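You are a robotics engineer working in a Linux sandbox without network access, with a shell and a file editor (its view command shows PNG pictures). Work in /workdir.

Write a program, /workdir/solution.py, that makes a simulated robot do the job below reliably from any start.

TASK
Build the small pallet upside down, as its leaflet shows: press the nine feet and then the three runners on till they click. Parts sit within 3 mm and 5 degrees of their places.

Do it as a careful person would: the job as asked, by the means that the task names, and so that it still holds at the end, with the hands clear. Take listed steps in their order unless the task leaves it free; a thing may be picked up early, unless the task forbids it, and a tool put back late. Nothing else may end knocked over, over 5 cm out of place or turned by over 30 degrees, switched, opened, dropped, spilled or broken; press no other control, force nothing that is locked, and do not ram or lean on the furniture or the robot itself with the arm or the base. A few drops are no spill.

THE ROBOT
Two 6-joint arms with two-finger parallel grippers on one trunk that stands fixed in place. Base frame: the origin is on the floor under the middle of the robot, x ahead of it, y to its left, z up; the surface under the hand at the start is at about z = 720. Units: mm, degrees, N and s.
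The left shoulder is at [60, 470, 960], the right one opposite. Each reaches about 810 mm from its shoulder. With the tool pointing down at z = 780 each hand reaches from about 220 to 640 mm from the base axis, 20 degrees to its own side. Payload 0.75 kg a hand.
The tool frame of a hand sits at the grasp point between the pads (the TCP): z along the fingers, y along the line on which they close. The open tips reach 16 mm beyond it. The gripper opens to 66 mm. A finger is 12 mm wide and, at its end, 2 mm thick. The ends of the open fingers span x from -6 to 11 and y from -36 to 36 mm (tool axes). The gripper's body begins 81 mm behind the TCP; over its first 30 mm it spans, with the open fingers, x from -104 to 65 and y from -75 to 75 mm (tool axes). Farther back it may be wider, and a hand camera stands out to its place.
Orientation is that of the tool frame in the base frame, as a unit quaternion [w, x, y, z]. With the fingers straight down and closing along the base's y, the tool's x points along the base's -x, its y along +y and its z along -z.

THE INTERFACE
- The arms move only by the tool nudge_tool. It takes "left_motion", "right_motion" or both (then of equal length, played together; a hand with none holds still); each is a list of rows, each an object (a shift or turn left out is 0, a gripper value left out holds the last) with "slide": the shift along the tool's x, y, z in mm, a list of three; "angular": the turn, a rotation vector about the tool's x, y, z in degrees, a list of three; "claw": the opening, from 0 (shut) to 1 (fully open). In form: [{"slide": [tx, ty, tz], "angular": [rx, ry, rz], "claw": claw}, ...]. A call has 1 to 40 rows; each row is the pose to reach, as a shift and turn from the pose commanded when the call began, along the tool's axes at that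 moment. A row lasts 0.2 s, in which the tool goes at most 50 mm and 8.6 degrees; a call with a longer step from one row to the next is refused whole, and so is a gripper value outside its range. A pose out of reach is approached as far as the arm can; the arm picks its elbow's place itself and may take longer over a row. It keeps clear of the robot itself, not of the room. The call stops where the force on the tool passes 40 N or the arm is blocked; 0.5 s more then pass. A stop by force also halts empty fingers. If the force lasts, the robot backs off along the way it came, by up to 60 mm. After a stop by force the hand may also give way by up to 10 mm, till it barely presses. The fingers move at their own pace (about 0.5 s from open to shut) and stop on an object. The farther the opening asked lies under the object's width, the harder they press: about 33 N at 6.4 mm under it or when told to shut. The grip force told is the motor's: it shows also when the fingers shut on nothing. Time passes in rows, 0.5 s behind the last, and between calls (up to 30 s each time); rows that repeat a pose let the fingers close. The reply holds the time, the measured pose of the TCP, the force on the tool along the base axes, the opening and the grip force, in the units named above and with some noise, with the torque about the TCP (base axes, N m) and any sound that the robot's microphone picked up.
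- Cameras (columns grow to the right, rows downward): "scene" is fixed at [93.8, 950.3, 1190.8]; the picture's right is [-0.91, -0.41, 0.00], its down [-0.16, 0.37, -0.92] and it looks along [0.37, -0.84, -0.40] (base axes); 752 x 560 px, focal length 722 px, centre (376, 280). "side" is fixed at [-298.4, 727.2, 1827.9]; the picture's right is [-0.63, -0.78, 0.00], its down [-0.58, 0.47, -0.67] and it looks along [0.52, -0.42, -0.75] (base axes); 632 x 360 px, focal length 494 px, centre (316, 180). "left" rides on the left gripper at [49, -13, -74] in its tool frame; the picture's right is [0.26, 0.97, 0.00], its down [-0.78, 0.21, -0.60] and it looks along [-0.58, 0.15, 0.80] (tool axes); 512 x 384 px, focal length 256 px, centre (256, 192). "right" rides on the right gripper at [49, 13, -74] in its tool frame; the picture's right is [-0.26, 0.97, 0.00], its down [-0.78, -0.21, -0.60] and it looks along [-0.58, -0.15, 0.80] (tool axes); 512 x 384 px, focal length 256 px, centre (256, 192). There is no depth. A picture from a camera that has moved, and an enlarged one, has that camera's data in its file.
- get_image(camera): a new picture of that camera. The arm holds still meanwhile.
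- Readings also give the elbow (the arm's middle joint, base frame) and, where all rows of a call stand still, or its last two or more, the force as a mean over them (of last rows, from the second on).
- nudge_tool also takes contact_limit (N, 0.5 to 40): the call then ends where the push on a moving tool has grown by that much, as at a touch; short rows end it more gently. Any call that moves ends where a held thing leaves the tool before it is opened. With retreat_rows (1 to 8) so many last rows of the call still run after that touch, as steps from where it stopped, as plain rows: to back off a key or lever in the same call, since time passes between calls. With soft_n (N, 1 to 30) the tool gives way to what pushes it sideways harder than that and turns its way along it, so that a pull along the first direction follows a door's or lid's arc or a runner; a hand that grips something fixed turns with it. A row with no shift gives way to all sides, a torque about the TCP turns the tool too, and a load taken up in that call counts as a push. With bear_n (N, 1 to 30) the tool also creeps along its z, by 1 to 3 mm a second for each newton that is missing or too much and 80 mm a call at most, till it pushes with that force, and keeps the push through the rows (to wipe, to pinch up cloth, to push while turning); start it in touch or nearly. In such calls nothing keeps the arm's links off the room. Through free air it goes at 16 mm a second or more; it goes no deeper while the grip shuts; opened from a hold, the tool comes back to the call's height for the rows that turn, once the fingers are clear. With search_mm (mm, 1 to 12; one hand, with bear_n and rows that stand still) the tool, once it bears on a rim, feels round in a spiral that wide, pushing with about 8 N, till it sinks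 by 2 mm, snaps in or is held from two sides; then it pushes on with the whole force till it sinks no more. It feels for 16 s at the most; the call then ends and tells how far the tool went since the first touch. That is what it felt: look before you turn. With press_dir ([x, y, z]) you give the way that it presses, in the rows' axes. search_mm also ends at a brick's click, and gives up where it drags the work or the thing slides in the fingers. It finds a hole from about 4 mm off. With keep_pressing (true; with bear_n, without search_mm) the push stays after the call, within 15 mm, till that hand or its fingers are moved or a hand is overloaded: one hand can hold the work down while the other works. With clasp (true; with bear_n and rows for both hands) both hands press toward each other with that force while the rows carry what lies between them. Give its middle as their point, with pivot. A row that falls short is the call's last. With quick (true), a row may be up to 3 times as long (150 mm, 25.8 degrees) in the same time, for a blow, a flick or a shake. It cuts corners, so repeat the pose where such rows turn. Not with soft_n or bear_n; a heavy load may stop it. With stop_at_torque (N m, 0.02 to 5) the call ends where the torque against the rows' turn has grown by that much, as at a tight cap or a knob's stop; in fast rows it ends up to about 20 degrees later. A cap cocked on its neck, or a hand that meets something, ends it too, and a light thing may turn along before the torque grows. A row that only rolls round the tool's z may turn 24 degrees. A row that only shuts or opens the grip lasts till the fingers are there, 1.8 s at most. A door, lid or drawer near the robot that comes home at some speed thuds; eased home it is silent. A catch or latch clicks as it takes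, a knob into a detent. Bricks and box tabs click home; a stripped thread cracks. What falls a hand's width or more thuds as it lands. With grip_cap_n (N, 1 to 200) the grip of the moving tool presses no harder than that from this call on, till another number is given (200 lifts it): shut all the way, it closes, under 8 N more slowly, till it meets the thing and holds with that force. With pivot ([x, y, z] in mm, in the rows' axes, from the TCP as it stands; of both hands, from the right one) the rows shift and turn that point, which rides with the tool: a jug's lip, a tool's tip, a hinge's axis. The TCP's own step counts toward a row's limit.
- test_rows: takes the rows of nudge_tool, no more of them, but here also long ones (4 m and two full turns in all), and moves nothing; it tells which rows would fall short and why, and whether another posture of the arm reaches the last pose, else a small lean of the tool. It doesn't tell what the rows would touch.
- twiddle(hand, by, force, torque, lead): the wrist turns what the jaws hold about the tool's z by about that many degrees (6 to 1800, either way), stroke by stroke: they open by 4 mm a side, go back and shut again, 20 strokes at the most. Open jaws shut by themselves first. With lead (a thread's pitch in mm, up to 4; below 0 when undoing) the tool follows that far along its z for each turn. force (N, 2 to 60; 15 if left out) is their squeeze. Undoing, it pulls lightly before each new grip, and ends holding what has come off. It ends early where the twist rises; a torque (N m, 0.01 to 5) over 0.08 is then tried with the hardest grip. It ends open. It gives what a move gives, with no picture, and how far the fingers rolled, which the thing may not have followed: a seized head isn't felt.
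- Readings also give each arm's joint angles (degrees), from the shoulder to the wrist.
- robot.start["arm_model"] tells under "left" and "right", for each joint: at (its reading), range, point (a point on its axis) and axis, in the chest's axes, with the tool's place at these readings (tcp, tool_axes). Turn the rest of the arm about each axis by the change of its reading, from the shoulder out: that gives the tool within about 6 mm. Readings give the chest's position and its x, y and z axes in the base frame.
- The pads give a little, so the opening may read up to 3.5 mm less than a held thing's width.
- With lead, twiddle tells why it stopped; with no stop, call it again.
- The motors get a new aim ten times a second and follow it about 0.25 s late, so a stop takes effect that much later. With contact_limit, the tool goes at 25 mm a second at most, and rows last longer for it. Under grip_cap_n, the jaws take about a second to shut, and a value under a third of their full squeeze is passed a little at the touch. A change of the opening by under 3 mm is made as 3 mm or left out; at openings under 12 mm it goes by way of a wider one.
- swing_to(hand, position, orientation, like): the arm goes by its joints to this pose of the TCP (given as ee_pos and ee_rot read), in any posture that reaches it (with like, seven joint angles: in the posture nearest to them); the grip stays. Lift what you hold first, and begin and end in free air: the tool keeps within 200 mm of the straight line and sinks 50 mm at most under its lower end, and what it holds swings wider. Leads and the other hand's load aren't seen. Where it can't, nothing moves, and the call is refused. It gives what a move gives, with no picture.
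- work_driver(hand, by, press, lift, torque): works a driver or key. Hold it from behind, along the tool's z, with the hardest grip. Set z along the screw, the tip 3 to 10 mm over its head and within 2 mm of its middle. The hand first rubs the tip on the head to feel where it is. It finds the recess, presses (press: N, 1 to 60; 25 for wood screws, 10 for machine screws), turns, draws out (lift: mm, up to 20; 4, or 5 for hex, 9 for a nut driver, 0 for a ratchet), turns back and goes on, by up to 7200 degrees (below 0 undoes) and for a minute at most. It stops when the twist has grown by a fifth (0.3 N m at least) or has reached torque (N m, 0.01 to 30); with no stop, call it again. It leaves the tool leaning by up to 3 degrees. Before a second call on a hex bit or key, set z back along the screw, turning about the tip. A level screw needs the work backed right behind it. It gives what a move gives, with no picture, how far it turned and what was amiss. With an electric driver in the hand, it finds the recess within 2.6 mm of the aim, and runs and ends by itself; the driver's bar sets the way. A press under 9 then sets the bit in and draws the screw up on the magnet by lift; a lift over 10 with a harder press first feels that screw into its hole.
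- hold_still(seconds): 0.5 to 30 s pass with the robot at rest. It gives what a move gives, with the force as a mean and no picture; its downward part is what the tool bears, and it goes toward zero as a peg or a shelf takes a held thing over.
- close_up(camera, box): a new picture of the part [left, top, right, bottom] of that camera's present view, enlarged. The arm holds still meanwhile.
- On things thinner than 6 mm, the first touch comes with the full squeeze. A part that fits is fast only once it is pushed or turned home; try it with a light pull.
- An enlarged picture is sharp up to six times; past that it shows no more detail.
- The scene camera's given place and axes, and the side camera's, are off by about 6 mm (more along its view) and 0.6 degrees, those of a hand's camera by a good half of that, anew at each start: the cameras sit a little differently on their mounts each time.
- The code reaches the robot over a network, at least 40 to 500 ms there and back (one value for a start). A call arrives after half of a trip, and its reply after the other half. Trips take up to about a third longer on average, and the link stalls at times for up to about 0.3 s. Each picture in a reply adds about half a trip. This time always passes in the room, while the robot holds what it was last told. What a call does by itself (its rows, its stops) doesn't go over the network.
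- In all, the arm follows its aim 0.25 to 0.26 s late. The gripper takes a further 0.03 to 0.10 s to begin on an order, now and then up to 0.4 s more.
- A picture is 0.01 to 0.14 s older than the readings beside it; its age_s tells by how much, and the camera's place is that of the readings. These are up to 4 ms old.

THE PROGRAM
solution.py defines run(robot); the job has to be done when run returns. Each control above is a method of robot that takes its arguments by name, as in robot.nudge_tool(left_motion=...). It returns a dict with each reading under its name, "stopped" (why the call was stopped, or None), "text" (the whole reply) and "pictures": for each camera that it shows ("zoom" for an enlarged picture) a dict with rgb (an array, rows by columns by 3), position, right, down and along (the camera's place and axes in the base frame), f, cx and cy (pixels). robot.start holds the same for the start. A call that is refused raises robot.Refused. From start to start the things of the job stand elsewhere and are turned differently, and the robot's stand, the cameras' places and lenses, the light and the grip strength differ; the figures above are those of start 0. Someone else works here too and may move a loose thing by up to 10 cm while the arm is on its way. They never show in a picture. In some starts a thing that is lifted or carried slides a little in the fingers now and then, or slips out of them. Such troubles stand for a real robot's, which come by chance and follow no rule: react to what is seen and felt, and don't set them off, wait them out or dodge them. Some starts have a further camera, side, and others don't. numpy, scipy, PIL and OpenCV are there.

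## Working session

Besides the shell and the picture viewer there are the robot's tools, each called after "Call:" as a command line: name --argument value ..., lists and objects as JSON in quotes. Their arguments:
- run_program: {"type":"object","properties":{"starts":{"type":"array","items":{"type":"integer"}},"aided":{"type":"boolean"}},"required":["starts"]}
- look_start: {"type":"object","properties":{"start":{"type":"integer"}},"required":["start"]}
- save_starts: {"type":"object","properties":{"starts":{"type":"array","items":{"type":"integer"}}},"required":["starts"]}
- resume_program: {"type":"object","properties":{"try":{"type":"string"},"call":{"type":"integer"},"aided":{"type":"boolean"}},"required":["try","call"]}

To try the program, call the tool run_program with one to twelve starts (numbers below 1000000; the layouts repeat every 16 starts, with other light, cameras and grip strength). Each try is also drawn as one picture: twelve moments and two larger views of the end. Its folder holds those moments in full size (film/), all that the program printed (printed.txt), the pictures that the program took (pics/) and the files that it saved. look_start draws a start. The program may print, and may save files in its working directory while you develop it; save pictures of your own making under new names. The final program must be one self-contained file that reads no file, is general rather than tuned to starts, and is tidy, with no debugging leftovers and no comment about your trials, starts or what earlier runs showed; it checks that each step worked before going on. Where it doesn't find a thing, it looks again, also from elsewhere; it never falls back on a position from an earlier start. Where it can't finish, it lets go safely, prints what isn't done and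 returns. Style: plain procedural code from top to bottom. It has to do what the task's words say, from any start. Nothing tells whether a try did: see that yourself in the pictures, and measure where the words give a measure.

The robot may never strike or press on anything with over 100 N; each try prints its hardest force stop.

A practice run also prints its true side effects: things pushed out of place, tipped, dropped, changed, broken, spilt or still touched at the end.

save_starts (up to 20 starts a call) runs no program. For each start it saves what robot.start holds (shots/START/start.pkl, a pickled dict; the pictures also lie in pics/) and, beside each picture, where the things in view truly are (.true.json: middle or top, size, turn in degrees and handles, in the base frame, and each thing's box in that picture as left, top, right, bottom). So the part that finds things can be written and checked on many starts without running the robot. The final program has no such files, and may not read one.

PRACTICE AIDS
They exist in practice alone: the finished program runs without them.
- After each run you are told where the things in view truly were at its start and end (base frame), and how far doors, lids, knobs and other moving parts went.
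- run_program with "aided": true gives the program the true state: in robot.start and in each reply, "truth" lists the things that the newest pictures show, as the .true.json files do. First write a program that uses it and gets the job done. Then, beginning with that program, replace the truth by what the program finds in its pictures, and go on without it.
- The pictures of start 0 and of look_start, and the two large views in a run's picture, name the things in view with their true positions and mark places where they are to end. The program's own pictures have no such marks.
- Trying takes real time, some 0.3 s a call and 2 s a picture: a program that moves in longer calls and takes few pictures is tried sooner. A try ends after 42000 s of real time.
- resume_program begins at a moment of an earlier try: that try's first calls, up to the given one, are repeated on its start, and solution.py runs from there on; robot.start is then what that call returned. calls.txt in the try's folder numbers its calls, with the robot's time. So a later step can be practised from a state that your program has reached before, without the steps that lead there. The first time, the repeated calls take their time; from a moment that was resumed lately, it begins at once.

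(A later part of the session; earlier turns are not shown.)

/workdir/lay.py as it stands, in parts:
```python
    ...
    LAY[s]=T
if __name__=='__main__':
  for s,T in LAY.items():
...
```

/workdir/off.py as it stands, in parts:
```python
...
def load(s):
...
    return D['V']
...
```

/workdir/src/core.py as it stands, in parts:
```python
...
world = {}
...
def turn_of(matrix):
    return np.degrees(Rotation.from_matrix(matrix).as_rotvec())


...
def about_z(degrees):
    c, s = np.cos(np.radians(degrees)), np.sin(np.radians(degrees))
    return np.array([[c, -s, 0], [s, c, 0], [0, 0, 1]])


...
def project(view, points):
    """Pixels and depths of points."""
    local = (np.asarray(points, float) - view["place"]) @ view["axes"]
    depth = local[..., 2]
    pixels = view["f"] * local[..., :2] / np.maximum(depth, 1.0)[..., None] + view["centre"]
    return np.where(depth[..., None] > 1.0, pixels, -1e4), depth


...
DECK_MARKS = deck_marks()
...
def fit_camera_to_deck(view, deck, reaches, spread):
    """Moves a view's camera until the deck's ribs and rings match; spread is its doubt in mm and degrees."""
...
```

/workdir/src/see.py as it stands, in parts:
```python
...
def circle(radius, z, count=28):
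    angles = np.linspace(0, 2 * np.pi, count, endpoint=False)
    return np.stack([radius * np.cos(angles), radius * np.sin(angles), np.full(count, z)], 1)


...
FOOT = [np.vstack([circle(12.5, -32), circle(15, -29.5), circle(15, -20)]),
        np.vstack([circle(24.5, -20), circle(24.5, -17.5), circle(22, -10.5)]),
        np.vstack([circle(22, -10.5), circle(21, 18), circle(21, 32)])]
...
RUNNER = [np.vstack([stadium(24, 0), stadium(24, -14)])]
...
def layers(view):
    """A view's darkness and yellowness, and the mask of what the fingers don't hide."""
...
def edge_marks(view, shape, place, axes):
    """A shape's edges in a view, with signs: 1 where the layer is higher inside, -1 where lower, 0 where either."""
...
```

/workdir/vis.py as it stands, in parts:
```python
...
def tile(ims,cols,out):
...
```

```bash
cd /workdir && cat src/job.py
```

```text
# ---------------------------------------------------------------- planning

def goal_at(shape, place, axes, on_the_deck, cost=0.0, seat=False):
    """A pose for a part, in the deck's axes or the base's; a seat is one where the part is pressed home."""
    return {"shape": shape, "place": np.array(place, float), "axes": axes, "on_deck": on_the_deck, "cost": cost, "seat": seat}


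def part_at(goal):
    deck = world["deck"] if goal["on_deck"] else np.zeros(3)
    return {"shape": goal["shape"], "place": on_deck(deck, *goal["place"]), "axes": about_z(deck[2]) @ goal["axes"]}


def hold(shape, point, tilt, roll=0.0, back=0.0, claw=1.0, cost=0.0):
    """A way to hold a part at one of its points, given as the part's pose in the tool's axes."""
    axes = (pointing(0.0, tilt) @ about_z(roll)).T
    return {"shape": shape, "place": back * UP - axes @ point, "axes": axes, "claw": claw, "cost": cost}


STANDING_HOLDS = [hold(FOOT, [0, 0, 14], tilt, cost=0.4 * tilt) for tilt in range(10, 56, 5)]
RAISING_HOLDS = [hold(FOOT, [0, 0, 8], 50, back=back, cost=1.5 * back) for back in (0, 3)]
LYING_HOLDS = [hold(FOOT, [0, 0, 8], tilt, roll, back, 0.9, 0.3 * abs(tilt - 90) + 1.5 * back)
               for tilt in range(50, 131, 10) for roll in (0, 180) for back in (2, 6, 10)]
RUNNER_HOLDS = [hold(RUNNER, [x, 0, -3], tilt, claw=0.92, cost=0.4 * tilt - 0.5 * x)
                for tilt in range(12, 37, 4) for x in (0, -12, -24)]

# Places on the deck where one hand can leave a part for the other: a foot in a cell, a runner's pegs on cross ribs.
FOOT_STOPS = [goal_at(FOOT, [-59.15, y, 762], np.eye(3), True) for y in (-105, -63, 63, 105)]
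RUNNER_STOPS = [goal_at(RUNNER, [-34.5, side * y, RIB_Z + 26], about_z(side * yaw), True, 0.2 * abs(y - 84) + 0.5 * abs(yaw))
                for side in (-1, 1) for y, yaw in ((62, 0), (72, 0), (84, 0), (96, 0), (106, 0), (72, 10), (84, 10), (96, -10))]
LYING_STOPS = [goal_at(FOOT, [-59.15, y, RIB_Z + 23], about_z(yaw) @ about_y(90), True)
               for y in (-84, -60, 60, 84) for yaw in (0, 180)]


def hand_points(width):
    """Points on the fingers, and on the rail and the cameras behind them, in the tool's axes."""
    fingers = [[x * (6.5 + 0.29 * back), side * (width / 2 + outer * (3 + 0.42 * back)), 16 - back]
               for back in range(0, 73, 12) for x in (-1, 0, 1) for outer in (0, 1) for side in (-1, 1)]
    rail = [[x, y, -81] for x in (-25, 25) for y in range(-75, 76, 25)]
    cameras = [[x, y, z] for x, z in ((45, -62), (65, -72), (65, -90), (-60, -111), (-104, -111)) for y in (-25, 0, 25)]
    return np.array(fingers + rail + cameras, float)


def gap_to(part, points):
    local = (points - part["place"]) @ part["axes"]
    if part["shape"] is FOOT:
        beyond = np.c_[np.hypot(local[:, 0], local[:, 1]) - 23, np.abs(local[:, 2]) - 32]
    else:
        beyond = np.abs(local + 13 * UP) - [144, 24, 13]
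    return (np.linalg.norm(np.maximum(beyond, 0), axis=1) + np.minimum(beyond.max(1), 0)).min()


def pose_cost(hand, place, axes, points, parts):
    """How poor a tool pose is: near the arm's limits, with a straight wrist, or close to other things."""
    reach = max(reach_of(hand, place, axes), reach_of(hand, place - 40 * axes[:, 2], axes))
    if reach > 602:
        return IMPOSSIBLE
    q = joints_for(hand, place, axes)
    cost = 0.03 * max(reach - 560, 0) ** 2 + 0.1 * max(28 - q[4], 0) ** 2 + 0.1 * (abs(q[3]) + abs(q[5]))
    cost += (np.maximum(np.maximum(JOINT_LOW - q, q - JOINT_HIGH) + 10, 0) ** 2).sum() + 20 * abs(axes[2, 1])
    points = points @ axes.T + place
    gaps = [(points[:, 2] - floor_under(points)).min()]
    gaps += [gap_to(part, points) for part in parts if np.linalg.norm(part["place"] - place) < 280]
    x, y, z = in_deck(points[points[:, 2] > 775]).T
    into_leaflet = np.where(np.abs(y - 50) < 250, x - 175 - 0.5 * (z - TABLE_Z), 0).max(initial=0)
    return cost + into_leaflet + sum(0.3 * max(10 - gap, 0) ** 2 + 10 * max(1 - gap, 0) for gap in gaps)


def tool_pose(load, part, spin):
    axes = part["axes"] @ about_z(spin) @ load["axes"].T
    return part["place"] - axes @ load["place"], axes


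def best_spin(hand, load, part, others):
    """The cost of the best way to have a held part in a pose, and its turn about the part's own axis."""
    points, choices = hand_points(66 * load["claw"]), [(IMPOSSIBLE, 0)]
    for spin in range(0, 360, 10 if part["shape"] is FOOT else 180):
        place, axes = tool_pose(load, part, spin)
        if axes[2, 2] < -0.55:
            choices.append((pose_cost(hand, place, axes, points, others), spin))
    return min(choices)


def parts_besides(part):
    return [other for other in world["loose"] if other is not part] + [part_at(seat) for seat in world["fitted"]]


def plan(hand, part, holds, goals, others):
    """The cheapest of these holds and goals for one hand."""
    best = {"cost": IMPOSSIBLE}
    for load in holds:
        cost, spin = best_spin(hand, load, part, others)
        for goal in goals:
            total = cost + load["cost"] + goal["cost"]
            if total < best["cost"]:
                total += best_spin(hand, load, part_at(goal), others)[0]
            if total < best["cost"]:
                best = {"cost": total, "hand": hand, "load": load, "spin": spin, "goal": goal, "holds": holds}
    return best


def cheapest(plans):
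    return min(plans, key=lambda choice: choice["cost"])


def bench_goals(others, height, attitudes):
    """Poses on the places of the tray that have been cleared."""
    spots = [np.r_[spot, TRAY_Z + height] for spot in world["bench"]]
    spots = [spot for spot in spots if all(gap_to(other, spot[None]) > 38 for other in others)]
    return [goal_at(FOOT, spot, axes, False, 0.1 * np.linalg.norm(spot[:2] - np.mean(world["bench"], 0)))
            for spot in spots for axes in attitudes]


def route_to_seat(part, seat, others):
    """The next move of an upright part: to its seat, or to a stop where the other hand takes it over."""
    holds, stops = (STANDING_HOLDS, FOOT_STOPS) if part["shape"] is FOOT else (RUNNER_HOLDS, RUNNER_STOPS)
    plans = [plan(hand, part, holds, [seat], others) for hand in SIDE]
    if cheapest(plans)["cost"] > 40:
        for hand, second in (("left", "right"), ("right", "left")):
            goals = [dict(stop, cost=stop["cost"] + 15 + plan(second, part_at(stop), holds, [seat], others)["cost"])
                     for stop in stops]
            plans.append(plan(hand, part, holds, goals, others))
    return cheapest(plans)


def route_to_upright(foot, others):
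    """The next move of a fallen foot: onto its peg, or to a place where it lies handier for that."""
    raising = plan("left", foot, RAISING_HOLDS, bench_goals(others, 32, [np.eye(3)]), others)
    if raising["cost"] < 55:
        return raising
    goals = bench_goals(others, 23, [about_z(yaw) @ about_y(93) for yaw in range(0, 360, 30)])
    for goal in goals:
        goal["cost"] += best_spin("left", RAISING_HOLDS[-1], part_at(goal), others)[0]
    laying = plan("left", foot, LYING_HOLDS, sorted(goals, key=lambda goal: goal["cost"])[:12], others)
    if laying["cost"] < FEASIBLE or floor_under(foot["place"]) < RIB_Z:
        return cheapest([raising, dict(laying, cost=laying["cost"] + 10)])
    goals = [dict(stop, cost=plan("left", part_at(stop), LYING_HOLDS[::3], [stop], others)["cost"]) for stop in LYING_STOPS]
    return plan("right", foot, LYING_HOLDS, goals, others)


def next_move(seat):
    """The loose part to take next for a seat, and the plan for it; parts on the deck go first, fallen ones last."""
    parts = [part for part in world["loose"] if part["shape"] is seat["shape"]]
    parts.sort(key=lambda part: (floor_under(part["place"]) < RIB_Z, not is_standing(part),
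                                 part["place"][0] + 0.2 * part["place"][1] if part["shape"] is FOOT else -part["place"][1]))
    choices = []
    for part in parts:
        others = parts_besides(part)
        fallen = part["shape"] is FOOT and not is_standing(part)
        choices.append(dict(route_to_upright(part, others) if fallen else route_to_seat(part, seat, others), part=part))
        if choices[-1]["cost"] < FEASIBLE:
            break
    if not choices or cheapest(choices)["cost"] > 2 * FEASIBLE:
        raise Mishap("no part for the next seat is in sight and within reach")
    return cheapest(choices)


# ---------------------------------------------------------------- looking round

# Where a hand looks from: place from the deck's middle (y toward the hand's side), height and tilt.
FOOT_STATIONS = [(-150, 260, 950, -15), (-150, 420, 950, -15), (-10, 430, 950, -12), (110, 380, 940, 0),
                 (110, 220, 940, 5), (-10, 250, 950, -12)]
RUNNER_STATIONS = [(-90, 300, 960, -15), (-60, 400, 960, -15)]
DECK_STATIONS = [(-170, 110, 950, -10), (-30, 130, 950, -5), (-70, 20, 940, 10), (-190, 0, 950, -5)]


def look_from(robot, hand, station, jitter=0.0):
    x, y, z, tilt = station
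    place = on_deck(world["deck"], x + jitter, SIDE[hand] * y - jitter, z)
    axes = pointing(bearing(hand, place), tilt)
    travel(robot, hand, within_reach(hand, place, axes, 570.0), axes)
    return look(robot, hand)


def use_hand(robot, hand):
    """Takes the other hand out of the way."""
    park(robot, "right" if hand == "left" else "left")


def find_deck(robot, hand):
    for station in DECK_STATIONS:
        view = look_from(robot, hand, station)
        fit = locate_from_deck(view, 140, 30)
        if fit:
            swing = view["axes"] @ fit["axes"].T
            world["deck"] = np.r_[(view["place"] - swing @ (fit["place"] - DECK_Z * UP))[:2], heading(swing[:, 0])]
            return
    raise Trouble("the deck can't be found")


def survey(robot, shape, expected):
    """Finds the loose parts of a kind: on and around their tray and, if some are missing, on the deck as well."""
    hand, stations = ("left", FOOT_STATIONS) if shape is FOOT else ("right", RUNNER_STATIONS)
    other = "right" if hand == "left" else "left"
    views, jitter = [], 25.0 * (world["surveys"] % 3) * (-1) ** world["surveys"]
    world["surveys"] += 1
    for eye, places in ((hand, stations), (hand, DECK_STATIONS), (other, DECK_STATIONS)):
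        use_hand(robot, eye)
        views += [look_from(robot, eye, station, jitter) for station in places]
        if places is DECK_STATIONS and not follow_deck(views[-3], 0.0, 0.0):
            find_deck(robot, eye)
        low, high = (-260, 620) if places is DECK_STATIONS else (120, 620)
        centre = world["deck"][:2] + [40, SIDE[hand] * (low + high) / 2]
        found = (find_feet if shape is FOOT else find_runners)(views, centre, 300, (high - low) / 2)
        world["loose"] = [part for part in found if all(np.linalg.norm(part["place"] - part_at(seat)["place"]) > 20
                                                        for seat in world["fitted"])]
        if len(world["loose"]) >= expected:
            break


def sight_pose(hand, part):
    """A tool pose from which the hand's camera sees a part well."""
    if part["shape"] is RUNNER:
        axes = pointing(wrap(heading(part["axes"][:, 0]), 180), 0)
        return within_reach(hand, part["place"] + axes @ [120, 0, -160], axes, 575.0), axes
    for tilt in range(5, 41, 5):
        axes = pointing(bearing(hand, part["place"]), tilt)
        place = part["place"] + axes @ [12, 0, -108]
        place[2] = max(place[2], 858.0)
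        if reach_of(hand, place, axes) < 572:
            break
    return within_reach(hand, place, axes), axes


def refit(views, part):
    return refit_foot(views, part, (4, 3, 2, 1.5)) if part["shape"] is FOOT else refit_runner(views, part)


def inspect(robot, hand, part, claw=None):
    """Looks at a part from close by and renews its pose; gives the view."""
    travel(robot, hand, *sight_pose(hand, part), claw)
    view = look(robot, hand)
    if part["shape"] is FOOT:
        yaws = [0] if is_standing(part) else [0, -15, 15, -30, 30, 180]
        seen = match_foot([view], part["place"], [about_z(yaw) @ part["axes"] for yaw in yaws], 15)
    else:
        seen = refit_runner([view], part, (12, 10, 8, 6, 4, 3, 2, 1.5))
    if seen["score"] < 0.45:
        raise Mishap("a part is not where it was")
    part.update(seen)
    return view


# ---------------------------------------------------------------- handling parts

def take(robot, choice):
    """Picks up the chosen part."""
    hand, part = choice["hand"], choice["part"]
    use_hand(robot, hand)
    first_view = inspect(robot, hand, part, 1.0)
    choice = plan(hand, part, choice["holds"], [choice["goal"]], parts_besides(part))
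    if choice["cost"] > 2 * FEASIBLE:
        raise Mishap("a part can't be gripped where it lies")
    load = choice["load"]
    place, axes = tool_pose(load, part, choice["spin"])
    travel(robot, hand, place - 80 * axes[:, 2], axes, load["claw"])
    move(robot, hand, place - 55 * axes[:, 2], axes)
    view = look(robot, hand)
    seen = refit([view], part)
    if seen["score"] < 0.3 or np.linalg.norm(seen["place"] - part["place"]) > 7:
        raise Mishap("a part has moved")
    part.update(refit([first_view, view], part))
    place, axes = tool_pose(load, part, choice["spin"])
    move(robot, hand, place - 28 * axes[:, 2], axes, 15.0)
    settle(robot, hand, place, axes, 2.0)
    set_claw(robot, hand, 0.0)
    if abs(arms[hand]["width"] - (44.5 if part["shape"] is FOOT else 47.0)) > 5:
        raise Mishap("the grip missed a part")
    offset = (part["place"] - tool(hand)[0]) @ tool(hand)[1] * [1, 0, 1]
    pitch = turn_of(tool(hand)[1].T @ axes)[1]
    arms[hand]["load"] = dict(load, place=offset, axes=about_y(pitch) @ load["axes"], goal=choice["goal"])
    world["loose"] = [other for other in world["loose"] if other is not part]


def line_up(robot, hand):
    """Brings the held part just over its goal, looking at both on the way; gives the tool's pose at the goal."""
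    load = arms[hand]["load"]
    goal = load["goal"]
    spin = best_spin(hand, load, part_at(goal), parts_besides(None))[1]
    place, axes = tool_pose(load, part_at(goal), spin)
    travel(robot, hand, within_reach(hand, np.r_[place[:2], max(place[2] + 60, 868)], axes, 592.0), axes)
    for height in (38.0, 20.0):
        view = look(robot, hand)
        seen = fit_load(view, load)
        if seen["score"] > 0.45:
            load.update(place=seen["place"], axes=seen["axes"])
        if goal["on_deck"] and not follow_deck(view, *goal["place"][:2]):
            find_deck(robot, hand)
            raise Mishap("the deck has moved")
        place, axes = tool_pose(load, part_at(goal), spin)
        move(robot, hand, place + (height + 12) * UP, axes, 20.0)
        settle(robot, hand, place + height * UP, axes, 4.0 if height > 20 else 2.0)
    return place, axes


def press(robot, hand, place, axes, until_snap):
    """Pushes the held part down harder step by step, then eases off; gives how far it stands over its seat."""
    arm, snaps = arms[hand], world["snaps"]
    seated = solve_joints(hand, arm["q"], place, axes)
    per_newton = np.degrees(np.degrees(chain(hand, seated)[2][:3].T @ -UP) / 1000 / JOINT_STIFFNESS)
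    for force in range(4, 41, 6):
        aim = seated + arm["bias"] + [0, 1.2, 0, 0, 0, 0] + force * per_newton
        stopped = send(robot, hand, [chain(hand, aim)[:2]] * 2)["stopped"]
        height = tool(hand)[0][2] - place[2]
        if stopped or (force >= 10 and height > 7) or (until_snap and world["snaps"] > snaps):
            break
    arm["lead"][:] = 0
    send(robot, hand, [chain(hand, arm["q"])[:2]] * 2)
    return height


def let_go(robot, hand, claw=1.0):
    """Opens the fingers and draws them back."""
    arms[hand]["load"] = None
    set_claw(robot, hand, claw)
    place, axes = tool(hand)
    move(robot, hand, place - 55 * axes[:, 2], axes, 20.0, False)


def deliver(robot, hand):
    """Puts the held part down at its goal, or presses it home if that is its seat."""
    load, snaps = arms[hand]["load"], world["snaps"]
    goal = load["goal"]
    place, axes = line_up(robot, hand)
    move(robot, hand, place + (2.0 if goal["seat"] else -1.5) * UP, axes, 10.0, False)
    height = tool(hand)[0][2] - place[2]
    for _ in range(3):
        if goal["seat"] and world["snaps"] == snaps:
            height = press(robot, hand, place, axes, load["shape"] is FOOT)
        if height > 7:
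            raise Mishap("a part doesn't go down into its place")
    let_go(robot, hand, load["claw"])
    part = part_at(goal)
    if not goal["seat"]:
        world["loose"].append(part)
        return
    seen = refit([look(robot, hand)], part)
    if seen["score"] < 0.4 or np.linalg.norm(seen["place"] - part["place"]) > 7:
        inspect(robot, hand, part)
    if world["snaps"] == snaps:
        raise Mishap("a part didn't click")
    world["fitted"].append(goal)


def fill_seat(robot, seat, remaining):
    """Moves parts until one is pressed into the seat; looks round again after whatever goes wrong."""
    count, mishaps, must_look = len(world["fitted"]), 0, not world["loose"]
    for _ in range(16):
        try:
            if not any(arm["load"] for arm in arms.values()):
                if must_look:
                    clear_hands(robot)
                    survey(robot, seat["shape"], remaining)
                    must_look = False
                    note_bench()
                take(robot, next_move(seat))
            deliver(robot, "left" if arms["left"]["load"] else "right")
        except Mishap as mishap:
            print("trying again:", mishap)
            mishaps += 1
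            must_look = not any(arm["load"] for arm in arms.values())
        if len(world["fitted"]) > count:
            return
        if mishaps >= 6:
            break
    raise Trouble("no part could be pressed into the next seat")


def note_bench():
    """Keeps the places where the feet first stood, for standing fallen ones up later."""
    if not world["bench"]:
        spots = np.array([part["place"][:2] for part in world["loose"] if is_standing(part)])
        world["bench"] = [0.8 * spot + 0.2 * spots.mean(0) for spot in spots]


def clear_hands(robot):
    for hand in SIDE:
        if tool(hand)[0][2] < 835 or arms[hand]["width"] < 55:
            let_go(robot, hand)


def stop_safely(robot):
    """Sets a held part down on what is under its goal, and takes both hands away."""
    for hand, arm in arms.items():
        try:
            if arm["load"]:
                part = part_at(arm["load"]["goal"])
                place, axes = tool_pose(arm["load"], part, best_spin(hand, arm["load"], part, [])[1])
                travel(robot, hand, place + 40 * UP, axes)
                move(robot, hand, place + 5 * UP, axes, 10.0, False)
        except Mishap as mishap:
            print(mishap)
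    clear_hands(robot)
    for hand in SIDE:
        park(robot, hand)


def run(robot):
    set_up(robot)
    seats = [goal_at(FOOT, [x, y, FOOT_SEAT_Z], np.eye(3), True, seat=True) for x, y in SOCKETS]
    seats += [goal_at(RUNNER, [0, y, RUNNER_SEAT_Z], np.eye(3), True, seat=True) for y in (COLUMN_Y, 0, -COLUMN_Y)]
    try:
        for hand in ("left", "right"):
            use_hand(robot, hand)
            calibrate(robot, hand, hand == "right")
        for number, seat in enumerate(seats):
            world["loose"] = [part for part in world["loose"] if part["shape"] is seat["shape"]]
            fill_seat(robot, seat, sum(later["shape"] is seat["shape"] for later in seats[number:]))
        print("The pallet is built.")
    except (Trouble, Mishap, robot.Refused) as trouble:
        done = len(world["fitted"])
        print(f"Not finished ({trouble}): {max(9 - done, 0)} feet and {min(12 - done, 3)} runners are not pressed on.")
    try:
        stop_safely(robot)
    except (Mishap, robot.Refused) as trouble:
        print("The hands could not be parked:", trouble)
```

```bash
cd /workdir && sed -n 260,400p runs/012_start2/log.txt; cat src/dbg.py; cat vis.py; cat off.py
```

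```text
   press steps 6 h -1.9 before [ 0.  -0.   5.9 -0.3 -0.3 -0. ] after [-1.3  0.  -1.9  0.   0.1 -0.2]
   let go at [-1.3  0.  -1.9] TRUE-est [ 1.4 -0.   0. ] tilt 0 yaw -2.5 deckerr [ 0.2 -0.  -0.1]
   refit [123] [ 2.6 -0.4 -0.2] 0.87
t=630.1 call~449 SEAT 10 right [ 424.6 -293.1  750.5] -> [-34.5 -84.  768. ] seat=False cost 62 tilt 12 cpu 0.5
   inspect 124 [-0.6  0.   0.2] 0.89 TRUE-est [-0.6 -0.4 -0.7] tilt 0 yaw 7.5 deckerr [ 0.2 -0.  -0.1]
   refit [125] [ 0.8 -0.1 -0.3] 0.87
   refit [124, 125] [ 0.3 -0.  -0.1] 0.93
   settle 1 [ 1.2 -0.6 -0.6  0.  -0.   0.1] q [ 28.  32. 112.  -8.  26.  20.] reach 387
   took 47.3 [ 2.4  0.  -3.5]
      >> 459 ['stopped in row 7 (right hand): the held thing left the tool; the commanded pose is now the measured one']
!!! MISHAP a part slipped from the right hand call~ 459 view 125 t 644.7
survey views 126 128 expected 2 ['[ 423. -294.  750.] t0 0.93', '[ 436. -371.  750.] t0 0.91']
t=652.2 call~465 SEAT 10 right [ 423.3 -294.3  750.1] -> [-34.5 -84.  768. ] seat=False cost 63 tilt 12 cpu 0.5
   inspect 128 [0.  0.9 0.3] 0.90 TRUE-est [-0.9 -0.1 -0.4] tilt 0 yaw 8.5 deckerr [ 0.2 -0.  -0.1]
   refit [129] [ 0.6 -0.4 -0.2] 0.88
   refit [128, 129] [-0.2 -0.2  0.1] 0.93
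   settle 1 [-0.6  0.8  0.2 -0.1 -0.  -0. ] q [ 28.  32. 112.  -8.  26.  19.] reach 385
   took 47.3 [-0.5 -0.  -3.2]
   load 130 [ 1.  -0.6  5.1] [-0.3 -0.5 -0. ] 0.71
   deck True [0.2 0.  0.2] (57, 13, 0.7)
   settle 1 [ 1.5 -1.  -3.1 -0.1  0.1 -0.3] q [ 58.  49.  63. -11.  64.  58.] reach 545
   load 131 [-0.   0.2  0.5] [-0.1 -0.2 -0.1] 0.76
   deck True [-0.1 -0.2  0.1] (68, 23, 0.57)
   settle 1 [ 1.  -0.1  2.2 -0.   0.  -0.1] q [ 58.  50.  63. -11.  62.  58.] reach 544
   lined TRUE-est [0.6 0.8 0.8] tilt 1 yaw -2.5 deckerr [ 0.1  0.2 -0.3]
   let go at [ 0.6 -0.7  0.8] TRUE-est [ 1.6 -0.3  1. ] tilt 0 yaw -2.5 deckerr [ 0.1  0.2 -0.3]
t=674.9 call~483 SEAT 10 left [372.9 -19.8 768. ] -> [  0.   0. 812.] seat=True cost 27 tilt 12 cpu 0.0
   inspect 132 [ 1.2 -1.3  0.1] 0.91 TRUE-est [0.5 1.  0.9] tilt 0 yaw -2.5 deckerr [ 0.1  0.2 -0.3]
   refit [133] [-0.3  0.6 -0.1] 0.88
   refit [132, 133] [-0.2  0.3  0.1] 0.94
   settle 1 [-1.   0.9 -0.2 -0.1  0.1 -0. ] q [ 61.  56.  57. -15.  61.  66.] reach 560
   took 47.3 [-0.9  0.  -3.3]
   load 134 [ 0.1 -0.2  0.9] [ 0.1 -0.3  0.2] 0.75
   deck True [-0.  -0.  -0.2] (151, 33, 0.89)
   settle 1 [ 1.1 -2.1  2.  -0.4 -0.2 -0. ] q [ 53.  39.  73. -14.  60.  57.] reach 517
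   load 135 [0.1 0.1 0.6] [-0.1 -0.2  0. ] 0.73
   deck True [-0.1 -0.1 -0. ] (132, 25, 0.89)
   settle 1 [-0.3  0.5 -0.5 -0.1 -0.1 -0. ] q [ 53.  40.  75. -14.  57.  57.] reach 515
   lined TRUE-est [ 1.5 -0.2  1.5] tilt 1 yaw -2.5 deckerr [ 0.2  0.3 -0.1]
      >> 504 ['heard: snap']
      >> 507 ['stopped in row 2 (left hand): the force on the tool passed its limit at 44 N (the readings are from after the stop); the commanded pose is now the mea']
   press steps 7 h -2.8 before [ 0.6 -0.2  5.5 -0.1 -0.3  0. ] after [-0.6  0.3 -2.8  0.2 -0.  -0.1]
   let go at [-0.6  0.3 -2.8] TRUE-est [0.2 0.3 0. ] tilt 0 yaw -2.5 deckerr [ 0.2  0.3 -0.1]
   refit [136] [ 1.5 -0.3 -0.3] 0.86
t=707.7 call~511 SEAT 11 right [ 435.5 -371.4  749.7] -> [   0. -168.  812.] seat=True cost 18 tilt 12 cpu 0.0
   inspect 137 [0.2 1.  0.3] 0.89 TRUE-est [-2.4 -0.3 -0. ] tilt 0 yaw 7.5 deckerr [ 0.2  0.3 -0.1]
   refit [138] [ 0.3 -0.1  0.1] 0.88
   refit [137, 138] [-0.5 -0.2  0.4] 0.93
   settle 1 [ 1.2  0.4  2.   0.1 -0.3  0.2] q [ 16.  30. 116.  -3.  23.   4.] reach 370
   took 47.3 [ 2.8  0.  -1.8]
   load 139 [ 1.1 -0.4  6.2] [-0.1 -0.5 -0.3] 0.82
   deck True [0.2 0.6 0. ] (75, 13, 0.85)
   settle 1 [-1.   1.6  1.6  0.1  0.2 -0.1] q [ 49.  35.  79. -10.  60.  50.] reach 503
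   load 140 [ 0.1 -0.   0.1] [-0.  -0.1  0. ] 0.81
   deck True [0.2 0.3 0.1] (71, 12, 0.81)
   settle 1 [ 1.5 -1.3 -0.7 -0.2 -0.3 -0.1] q [ 49.  36.  80. -11.  57.  51.] reach 501
   lined TRUE-est [1.6 0.6 1.8] tilt 1 yaw -2.5 deckerr [-0.2 -0.6 -0.2]
      >> 530 ['heard: snap']
      >> 534 ['stopped in row 2 (right hand): the force on the tool passed its limit at 42 N (the readings are from after the stop); the commanded pose is now the me']
   press steps 6 h -1.4 before [ 0.9  0.3  9.3  0.1 -0.4 -0.1] after [-1.6 -0.3 -1.4 -0.1 -0.   0.2]
   let go at [-1.6 -0.3 -1.4] TRUE-est [ 0.1 -0.6  0. ] tilt 0 yaw -2.5 deckerr [ 0.8 -0.6 -0.2]
   refit [141] [ 2.8  0.3 -0.3] 0.86


import pickle, time
np.set_printoptions(precision=1,suppress=True,linewidth=170)
DBG={'n':0,'views':[],'t':0,'td':None}
LOGF=open('log.txt','w')
def L(*a): print(*a,file=LOGF,flush=True)
def err(hand,p,R):
    a,b=tool(hand); return np.r_[a-p,turn_of(b@R.T)]
def pack(view):
    v={k:x for k,x in view.items() if k in('place','axes','f','centre','q','width','tool')};v['jpg']=cv2.imencode('.png',view['rgb'].astype('u1'))[1];return v
def strip(p): return dict(p,shape='FOOT' if p['shape'] is FOOT else 'RUNNER',goal=None)
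def truth(robot,name,place):
    if 'truth' not in robot.start: return ''
    T=robot.get_image(camera='scene')['truth'];dk=[t for t in T if t['name']=='pallet deck']
    if not dk or DBG['td'] is None: return ''
    td,wd=DBG['td'];W=lambda p:on_deck(wd,*(about_z(-td[2])@(np.array(p)-[td[0],td[1],0])))
    ts=[t for t in T if t['name']==name]
    d=np.r_[W(dk[0]['centre'])[:2]-world['deck'][:2],wrap(dk[0]['yaw']+90-td[2]+wd[2]-world['deck'][2],180)]
    if not ts: return f'deckerr {d}'
    t=min(ts,key=lambda t:np.linalg.norm(W(t['centre'])-place))
    return f"TRUE-est {W(t['centre'])+[0,0,13*(name=='pallet runner')]-place} tilt {t['tilt']} yaw {wrap(t['yaw']+90-td[2]+wd[2],180):.1f} deckerr {d}"
def nm(p): return 'pallet foot' if p['shape'] is FOOT else 'pallet runner'
_note=note
def note(r):
    DBG['t']=r.get('time');DBG['n']+=1;DBG['r']=r
    e=[l for l in r['text'].split('\n') if not l.startswith(('left_','right_','chest','time','left joints','right joints','stops so far'))]
    if e: L('      >>',DBG['n'],[x[:150] for x in e])
    return _note(r)
_look=look
def look(robot,hand):
    v=_look(robot,hand);k=len(DBG['views']);DBG['views'].append(k);DBG['n']+=1
    pickle.dump(dict(pack(v),hand=hand,deck=world['deck'],load=arms[hand]['load'] and strip(arms[hand]['load'])),open(f'v{k:03d}.pkl','wb'));v['k']=k;return v
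_cal=calibrate
def calibrate(robot,hand,k):
    _cal(robot,hand,k);L('calibrated',hand,arms[hand]['calibration'],world['deck'])
    if 'truth' in robot.start and hand=='left':
        dk=[t for t in robot.start['truth'] if t['name']=='pallet deck'][0];DBG['td']=(np.array(dk['centre'][:2]+[wrap(dk['yaw']+90,180)]),world['deck'].copy())
_survey=survey
def survey(robot,shape,n):
    k=len(DBG['views']);_survey(robot,shape,n);L('survey views',k,len(DBG['views']),'expected',n,[f"{p['place'].round(0)} t{np.degrees(np.arccos(p['axes'][2,2])):.0f} {p['score']:.2f}" for p in world['loose']])
_next=next_move
def next_move(seat):
    t=time.process_time();c=_next(seat);g=c['goal']
    L(f"t={DBG['t']} call~{DBG['n']} SEAT {len(world['fitted'])} {c['hand']} {c['part']['place']} -> {g['place']} seat={g['seat']} cost {c['cost']:.0f} tilt {np.degrees(np.arccos(-c['load']['axes'][2,2])):.0f} cpu {time.process_time()-t:.1f}");return c
_refit=refit
def refit(views,part):
    s=_refit(views,part);L('   refit',[v['k'] for v in views],s['place']-part['place'],f"{s['score']:.2f}");return s
_inspect=inspect
def inspect(robot,hand,part,claw=None):
    p=part['place'].copy();v=_inspect(robot,hand,part,claw);L('   inspect',v['k'],part['place']-p,f"{part['score']:.2f}",truth(robot,nm(part),part['place']));return v
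_settle=settle
def settle(robot,hand,p,R,tol):
    n=DBG['n'];_settle(robot,hand,p,R,tol);L('   settle',DBG['n']-n,err(hand,p,R),'q',arms[hand]['q'].round(0),f'reach {reach_of(hand,p,R):.0f}')
_take=take
def take(robot,c):
    _take(robot,c);a=arms[c['hand']];L('   took',a['width'],a['load']['place'])
_fl=fit_load
def fit_load(view,load):
    s=_fl(view,load);L('   load',view['k'],s['place']-load['place'],turn_of(s['axes']@load['axes'].T),f"{s['score']:.2f}");return s
_fd=follow_deck
def follow_deck(view,x,y):
    d=world['deck'].copy();ok=_fd(view,x,y);L('   deck',ok,world['deck']-d,DBG['fit']);return ok
_fc=fit_camera_to_deck
def fit_camera_to_deck(*a):
    f=_fc(*a);DBG['fit']=(f['matches'],f['ring_matches'],round(float(f['share']),2));return f
_lu=line_up
def line_up(robot,hand):
    r=_lu(robot,hand);ld=arms[hand]['load'];p,R=tool(hand);L('   lined',truth(robot,nm(ld),p+R@ld['place']));return r
_press=press
def press(robot,hand,p,R,u):
    n=DBG['n'];e=err(hand,p,R);h=_press(robot,hand,p,R,u);L('   press steps',DBG['n']-n-1,f'h {h:.1f} before',e,'after',err(hand,p,R));return h
_lg=let_go
def let_go(robot,hand,claw=1.0):
    ld=arms[hand]['load'];p,R=tool(hand);_lg(robot,hand,claw)
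    if ld: L('   let go at',p+R@ld['place']-part_at(ld['goal'])['place'],truth(robot,nm(ld),part_at(ld['goal'])['place']))
_mi=Mishap.__init__
def mi(self,m): _mi(self,m);L('!!! MISHAP',m,'call~',DBG['n'],'view',len(DBG['views'])-1,'t',DBG['t'])
Mishap.__init__=mi
import numpy as np, cv2, pickle
from scipy.spatial.transform import Rotation as Rot
from PIL import Image
np.set_printoptions(precision=2,suppress=True,linewidth=170)
def camR(c): 
    M=np.array([c['right'],c['down'],c['along']]).T
    u,_,vt=np.linalg.svd(M); return u@vt
def proj(c,P,R=None,t=None):
    R=camR(c) if R is None else R; t=np.array(c['position']) if t is None else t
    Q=(np.asarray(P,float)-t)@R
    return np.stack([c['f']*Q[...,0]/Q[...,2]+c['cx']-.5,c['f']*Q[...,1]/Q[...,2]+c['cy']-.5],-1),Q[...,2]
def rect(c,x0,x1,y0,y1,z,res=1.,R=None,t=None,img=None):
    xs=np.arange(x1,x0,-res);ys=np.arange(y1,y0,-res)
    X,Y=np.meshgrid(xs,ys,indexing='ij')
    uv,d=proj(c,np.stack([X,Y,np.full_like(X,z)],-1),R,t)
    uv[d<1]=-100
    return cv2.remap(c['rgb'] if img is None else img,uv[...,0].astype('f4'),uv[...,1].astype('f4'),cv2.INTER_LINEAR)
def tile(ims,cols,out):
    h=max(i.shape[0] for i in ims);w=max(i.shape[1] for i in ims)
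    rows=(len(ims)+cols-1)//cols
    M=np.zeros((rows*h,cols*w,3),np.uint8)
    for k,i in enumerate(ims):
        if i.ndim==2: i=np.dstack([i]*3)
        M[(k//cols)*h:(k//cols)*h+i.shape[0],(k%cols)*w:(k%cols)*w+i.shape[1]]=i
    Image.fromarray(M).save(out)
import pickle,sys,glob,time
exec(open('src/core.py').read()+open('src/see.py').read()+open('src/job.py').read())
from vis import tile
np.set_printoptions(precision=2,suppress=True,linewidth=170)
RUNS={int(r.split('start')[1]):r for r in sorted(glob.glob('runs/01[01]_start*'))}
def load(s):
    D=pickle.load(open(RUNS[s]+'/data.pkl','rb'));arms.clear();arms.update(D['arms']);world.update(deck=D['deck'],loose=[],fitted=[],bench=[])
    for v in D['V']: v['rgb']=v['rgb'].astype('f4');v['tool']=true_tool(v['hand'],v['q'])[:2];layers(v)
    return D['V']
def feet_truth(v):
    out=[]
    for t in v['truth']:
        if t['name']=='pallet foot' and all(np.linalg.norm(t['w']-o['w'])>45 for o in out): out.append(t)
    return out
def draw(v,fits,shape=None,k=1,gamma=.6,mask=False):
    im=(255*(v['rgb']/255.)**gamma).astype('u1')
    if mask: im[...,0]=np.where(v['free']>0,im[...,0],im[...,0]//2+60)
    im=cv2.resize(im,None,fx=k,fy=k,interpolation=cv2.INTER_CUBIC)
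    for f in fits:
        p,n,_=edge_marks(v,shape or FOOT,f['place'],f['axes'])
        for u in project(v,p)[0]:
            if abs(u).max()<2000: cv2.circle(im,tuple(np.round((u+.5)*k-.5).astype(int).tolist()),1 if k>1 else 0,(255,255,0) if not shape else (255,0,0),-1)
    return im
```

```bash
cd /workdir && cat > dv.py <<'EOF'
import pickle,sys,glob,time
exec(open('src/core.py').read()+open('src/see.py').read()+open('src/job.py').read())
from vis import tile
np.set_printoptions(precision=2,suppress=True,linewidth=170)
def lv(run,k):
    v=pickle.load(open(f'{run}/v{k:03d}.pkl','rb'));v['rgb']=cv2.imdecode(v['jpg'],1).astype('f4');v['k']=k
    world['deck']=v['deck']
    if v.get('load'): v['load']['shape']=FOOT if v['load']['shape']=='FOOT' else RUNNER
    return layers(v)
def show(v,fits=(),k=1,gamma=.6,deck=None):
    im=(255*(v['rgb']/255.)**gamma).astype('u1')
    im=cv2.resize(im,None,fx=k,fy=k,interpolation=cv2.INTER_CUBIC)
    def dots(p,col,vv=v):
        for u in project(vv,p)[0]:
            if abs(u).max()<2000: cv2.circle(im,tuple(np.round((u+.5)*k-.5).astype(int).tolist()),1 if k>1 else 0,col,-1)
    for f in fits: dots(edge_marks(v,f['shape'],f['place'],f['axes'])[0],(255,0,0))
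    if deck is not None:
        d=v['deck'];dots(DECK_MARKS[0]@about_z(d[2]).T+[d[0],d[1],0],(255,255,0),deck)
    cv2.putText(im,str(v['k']),(4,16),0,.6,(255,255,255),2)
    return im
if __name__=='__main__':
    run=glob.glob('runs/'+sys.argv[1]+'*')[0]
    ims=[show(lv(run,int(k))) for k in sys.argv[2:]]
    tile(ims,3 if len(ims)>4 else 2,'v/a.png')
EOF
cat > t11.py <<'EOF'
from dv import *
ims=[]
for k in (105,106,109,131):
    v=lv('runs/012_start2',k);f=fit_camera_to_deck(v,v['deck'],(9,6,4,2.5,2),(6,.7));print(k,f['matches'],f['share'],f['place']-v['place'],turn_of(f['axes']@v['axes'].T))
    ims.append(show(v,deck=f,k=2)[::1])
tile(ims,2,'v/a.png')
EOF
python t11.py
```

```text
105 51 0.5862068965517241 [0.59 0.12 0.06] [-0.06  0.02 -0.02]
106 41 0.4659090909090909 [-0.81 -1.07  0.29] [ 0.07 -0.07 -0.02]
109 28 0.358974358974359 [-0.31 -9.41 -1.27] [-0.26 -0.08  0.02]
131 68 0.5714285714285714 [ 0.04  0.99 -0.3 ] [-0.36  0.   -0.05]
```

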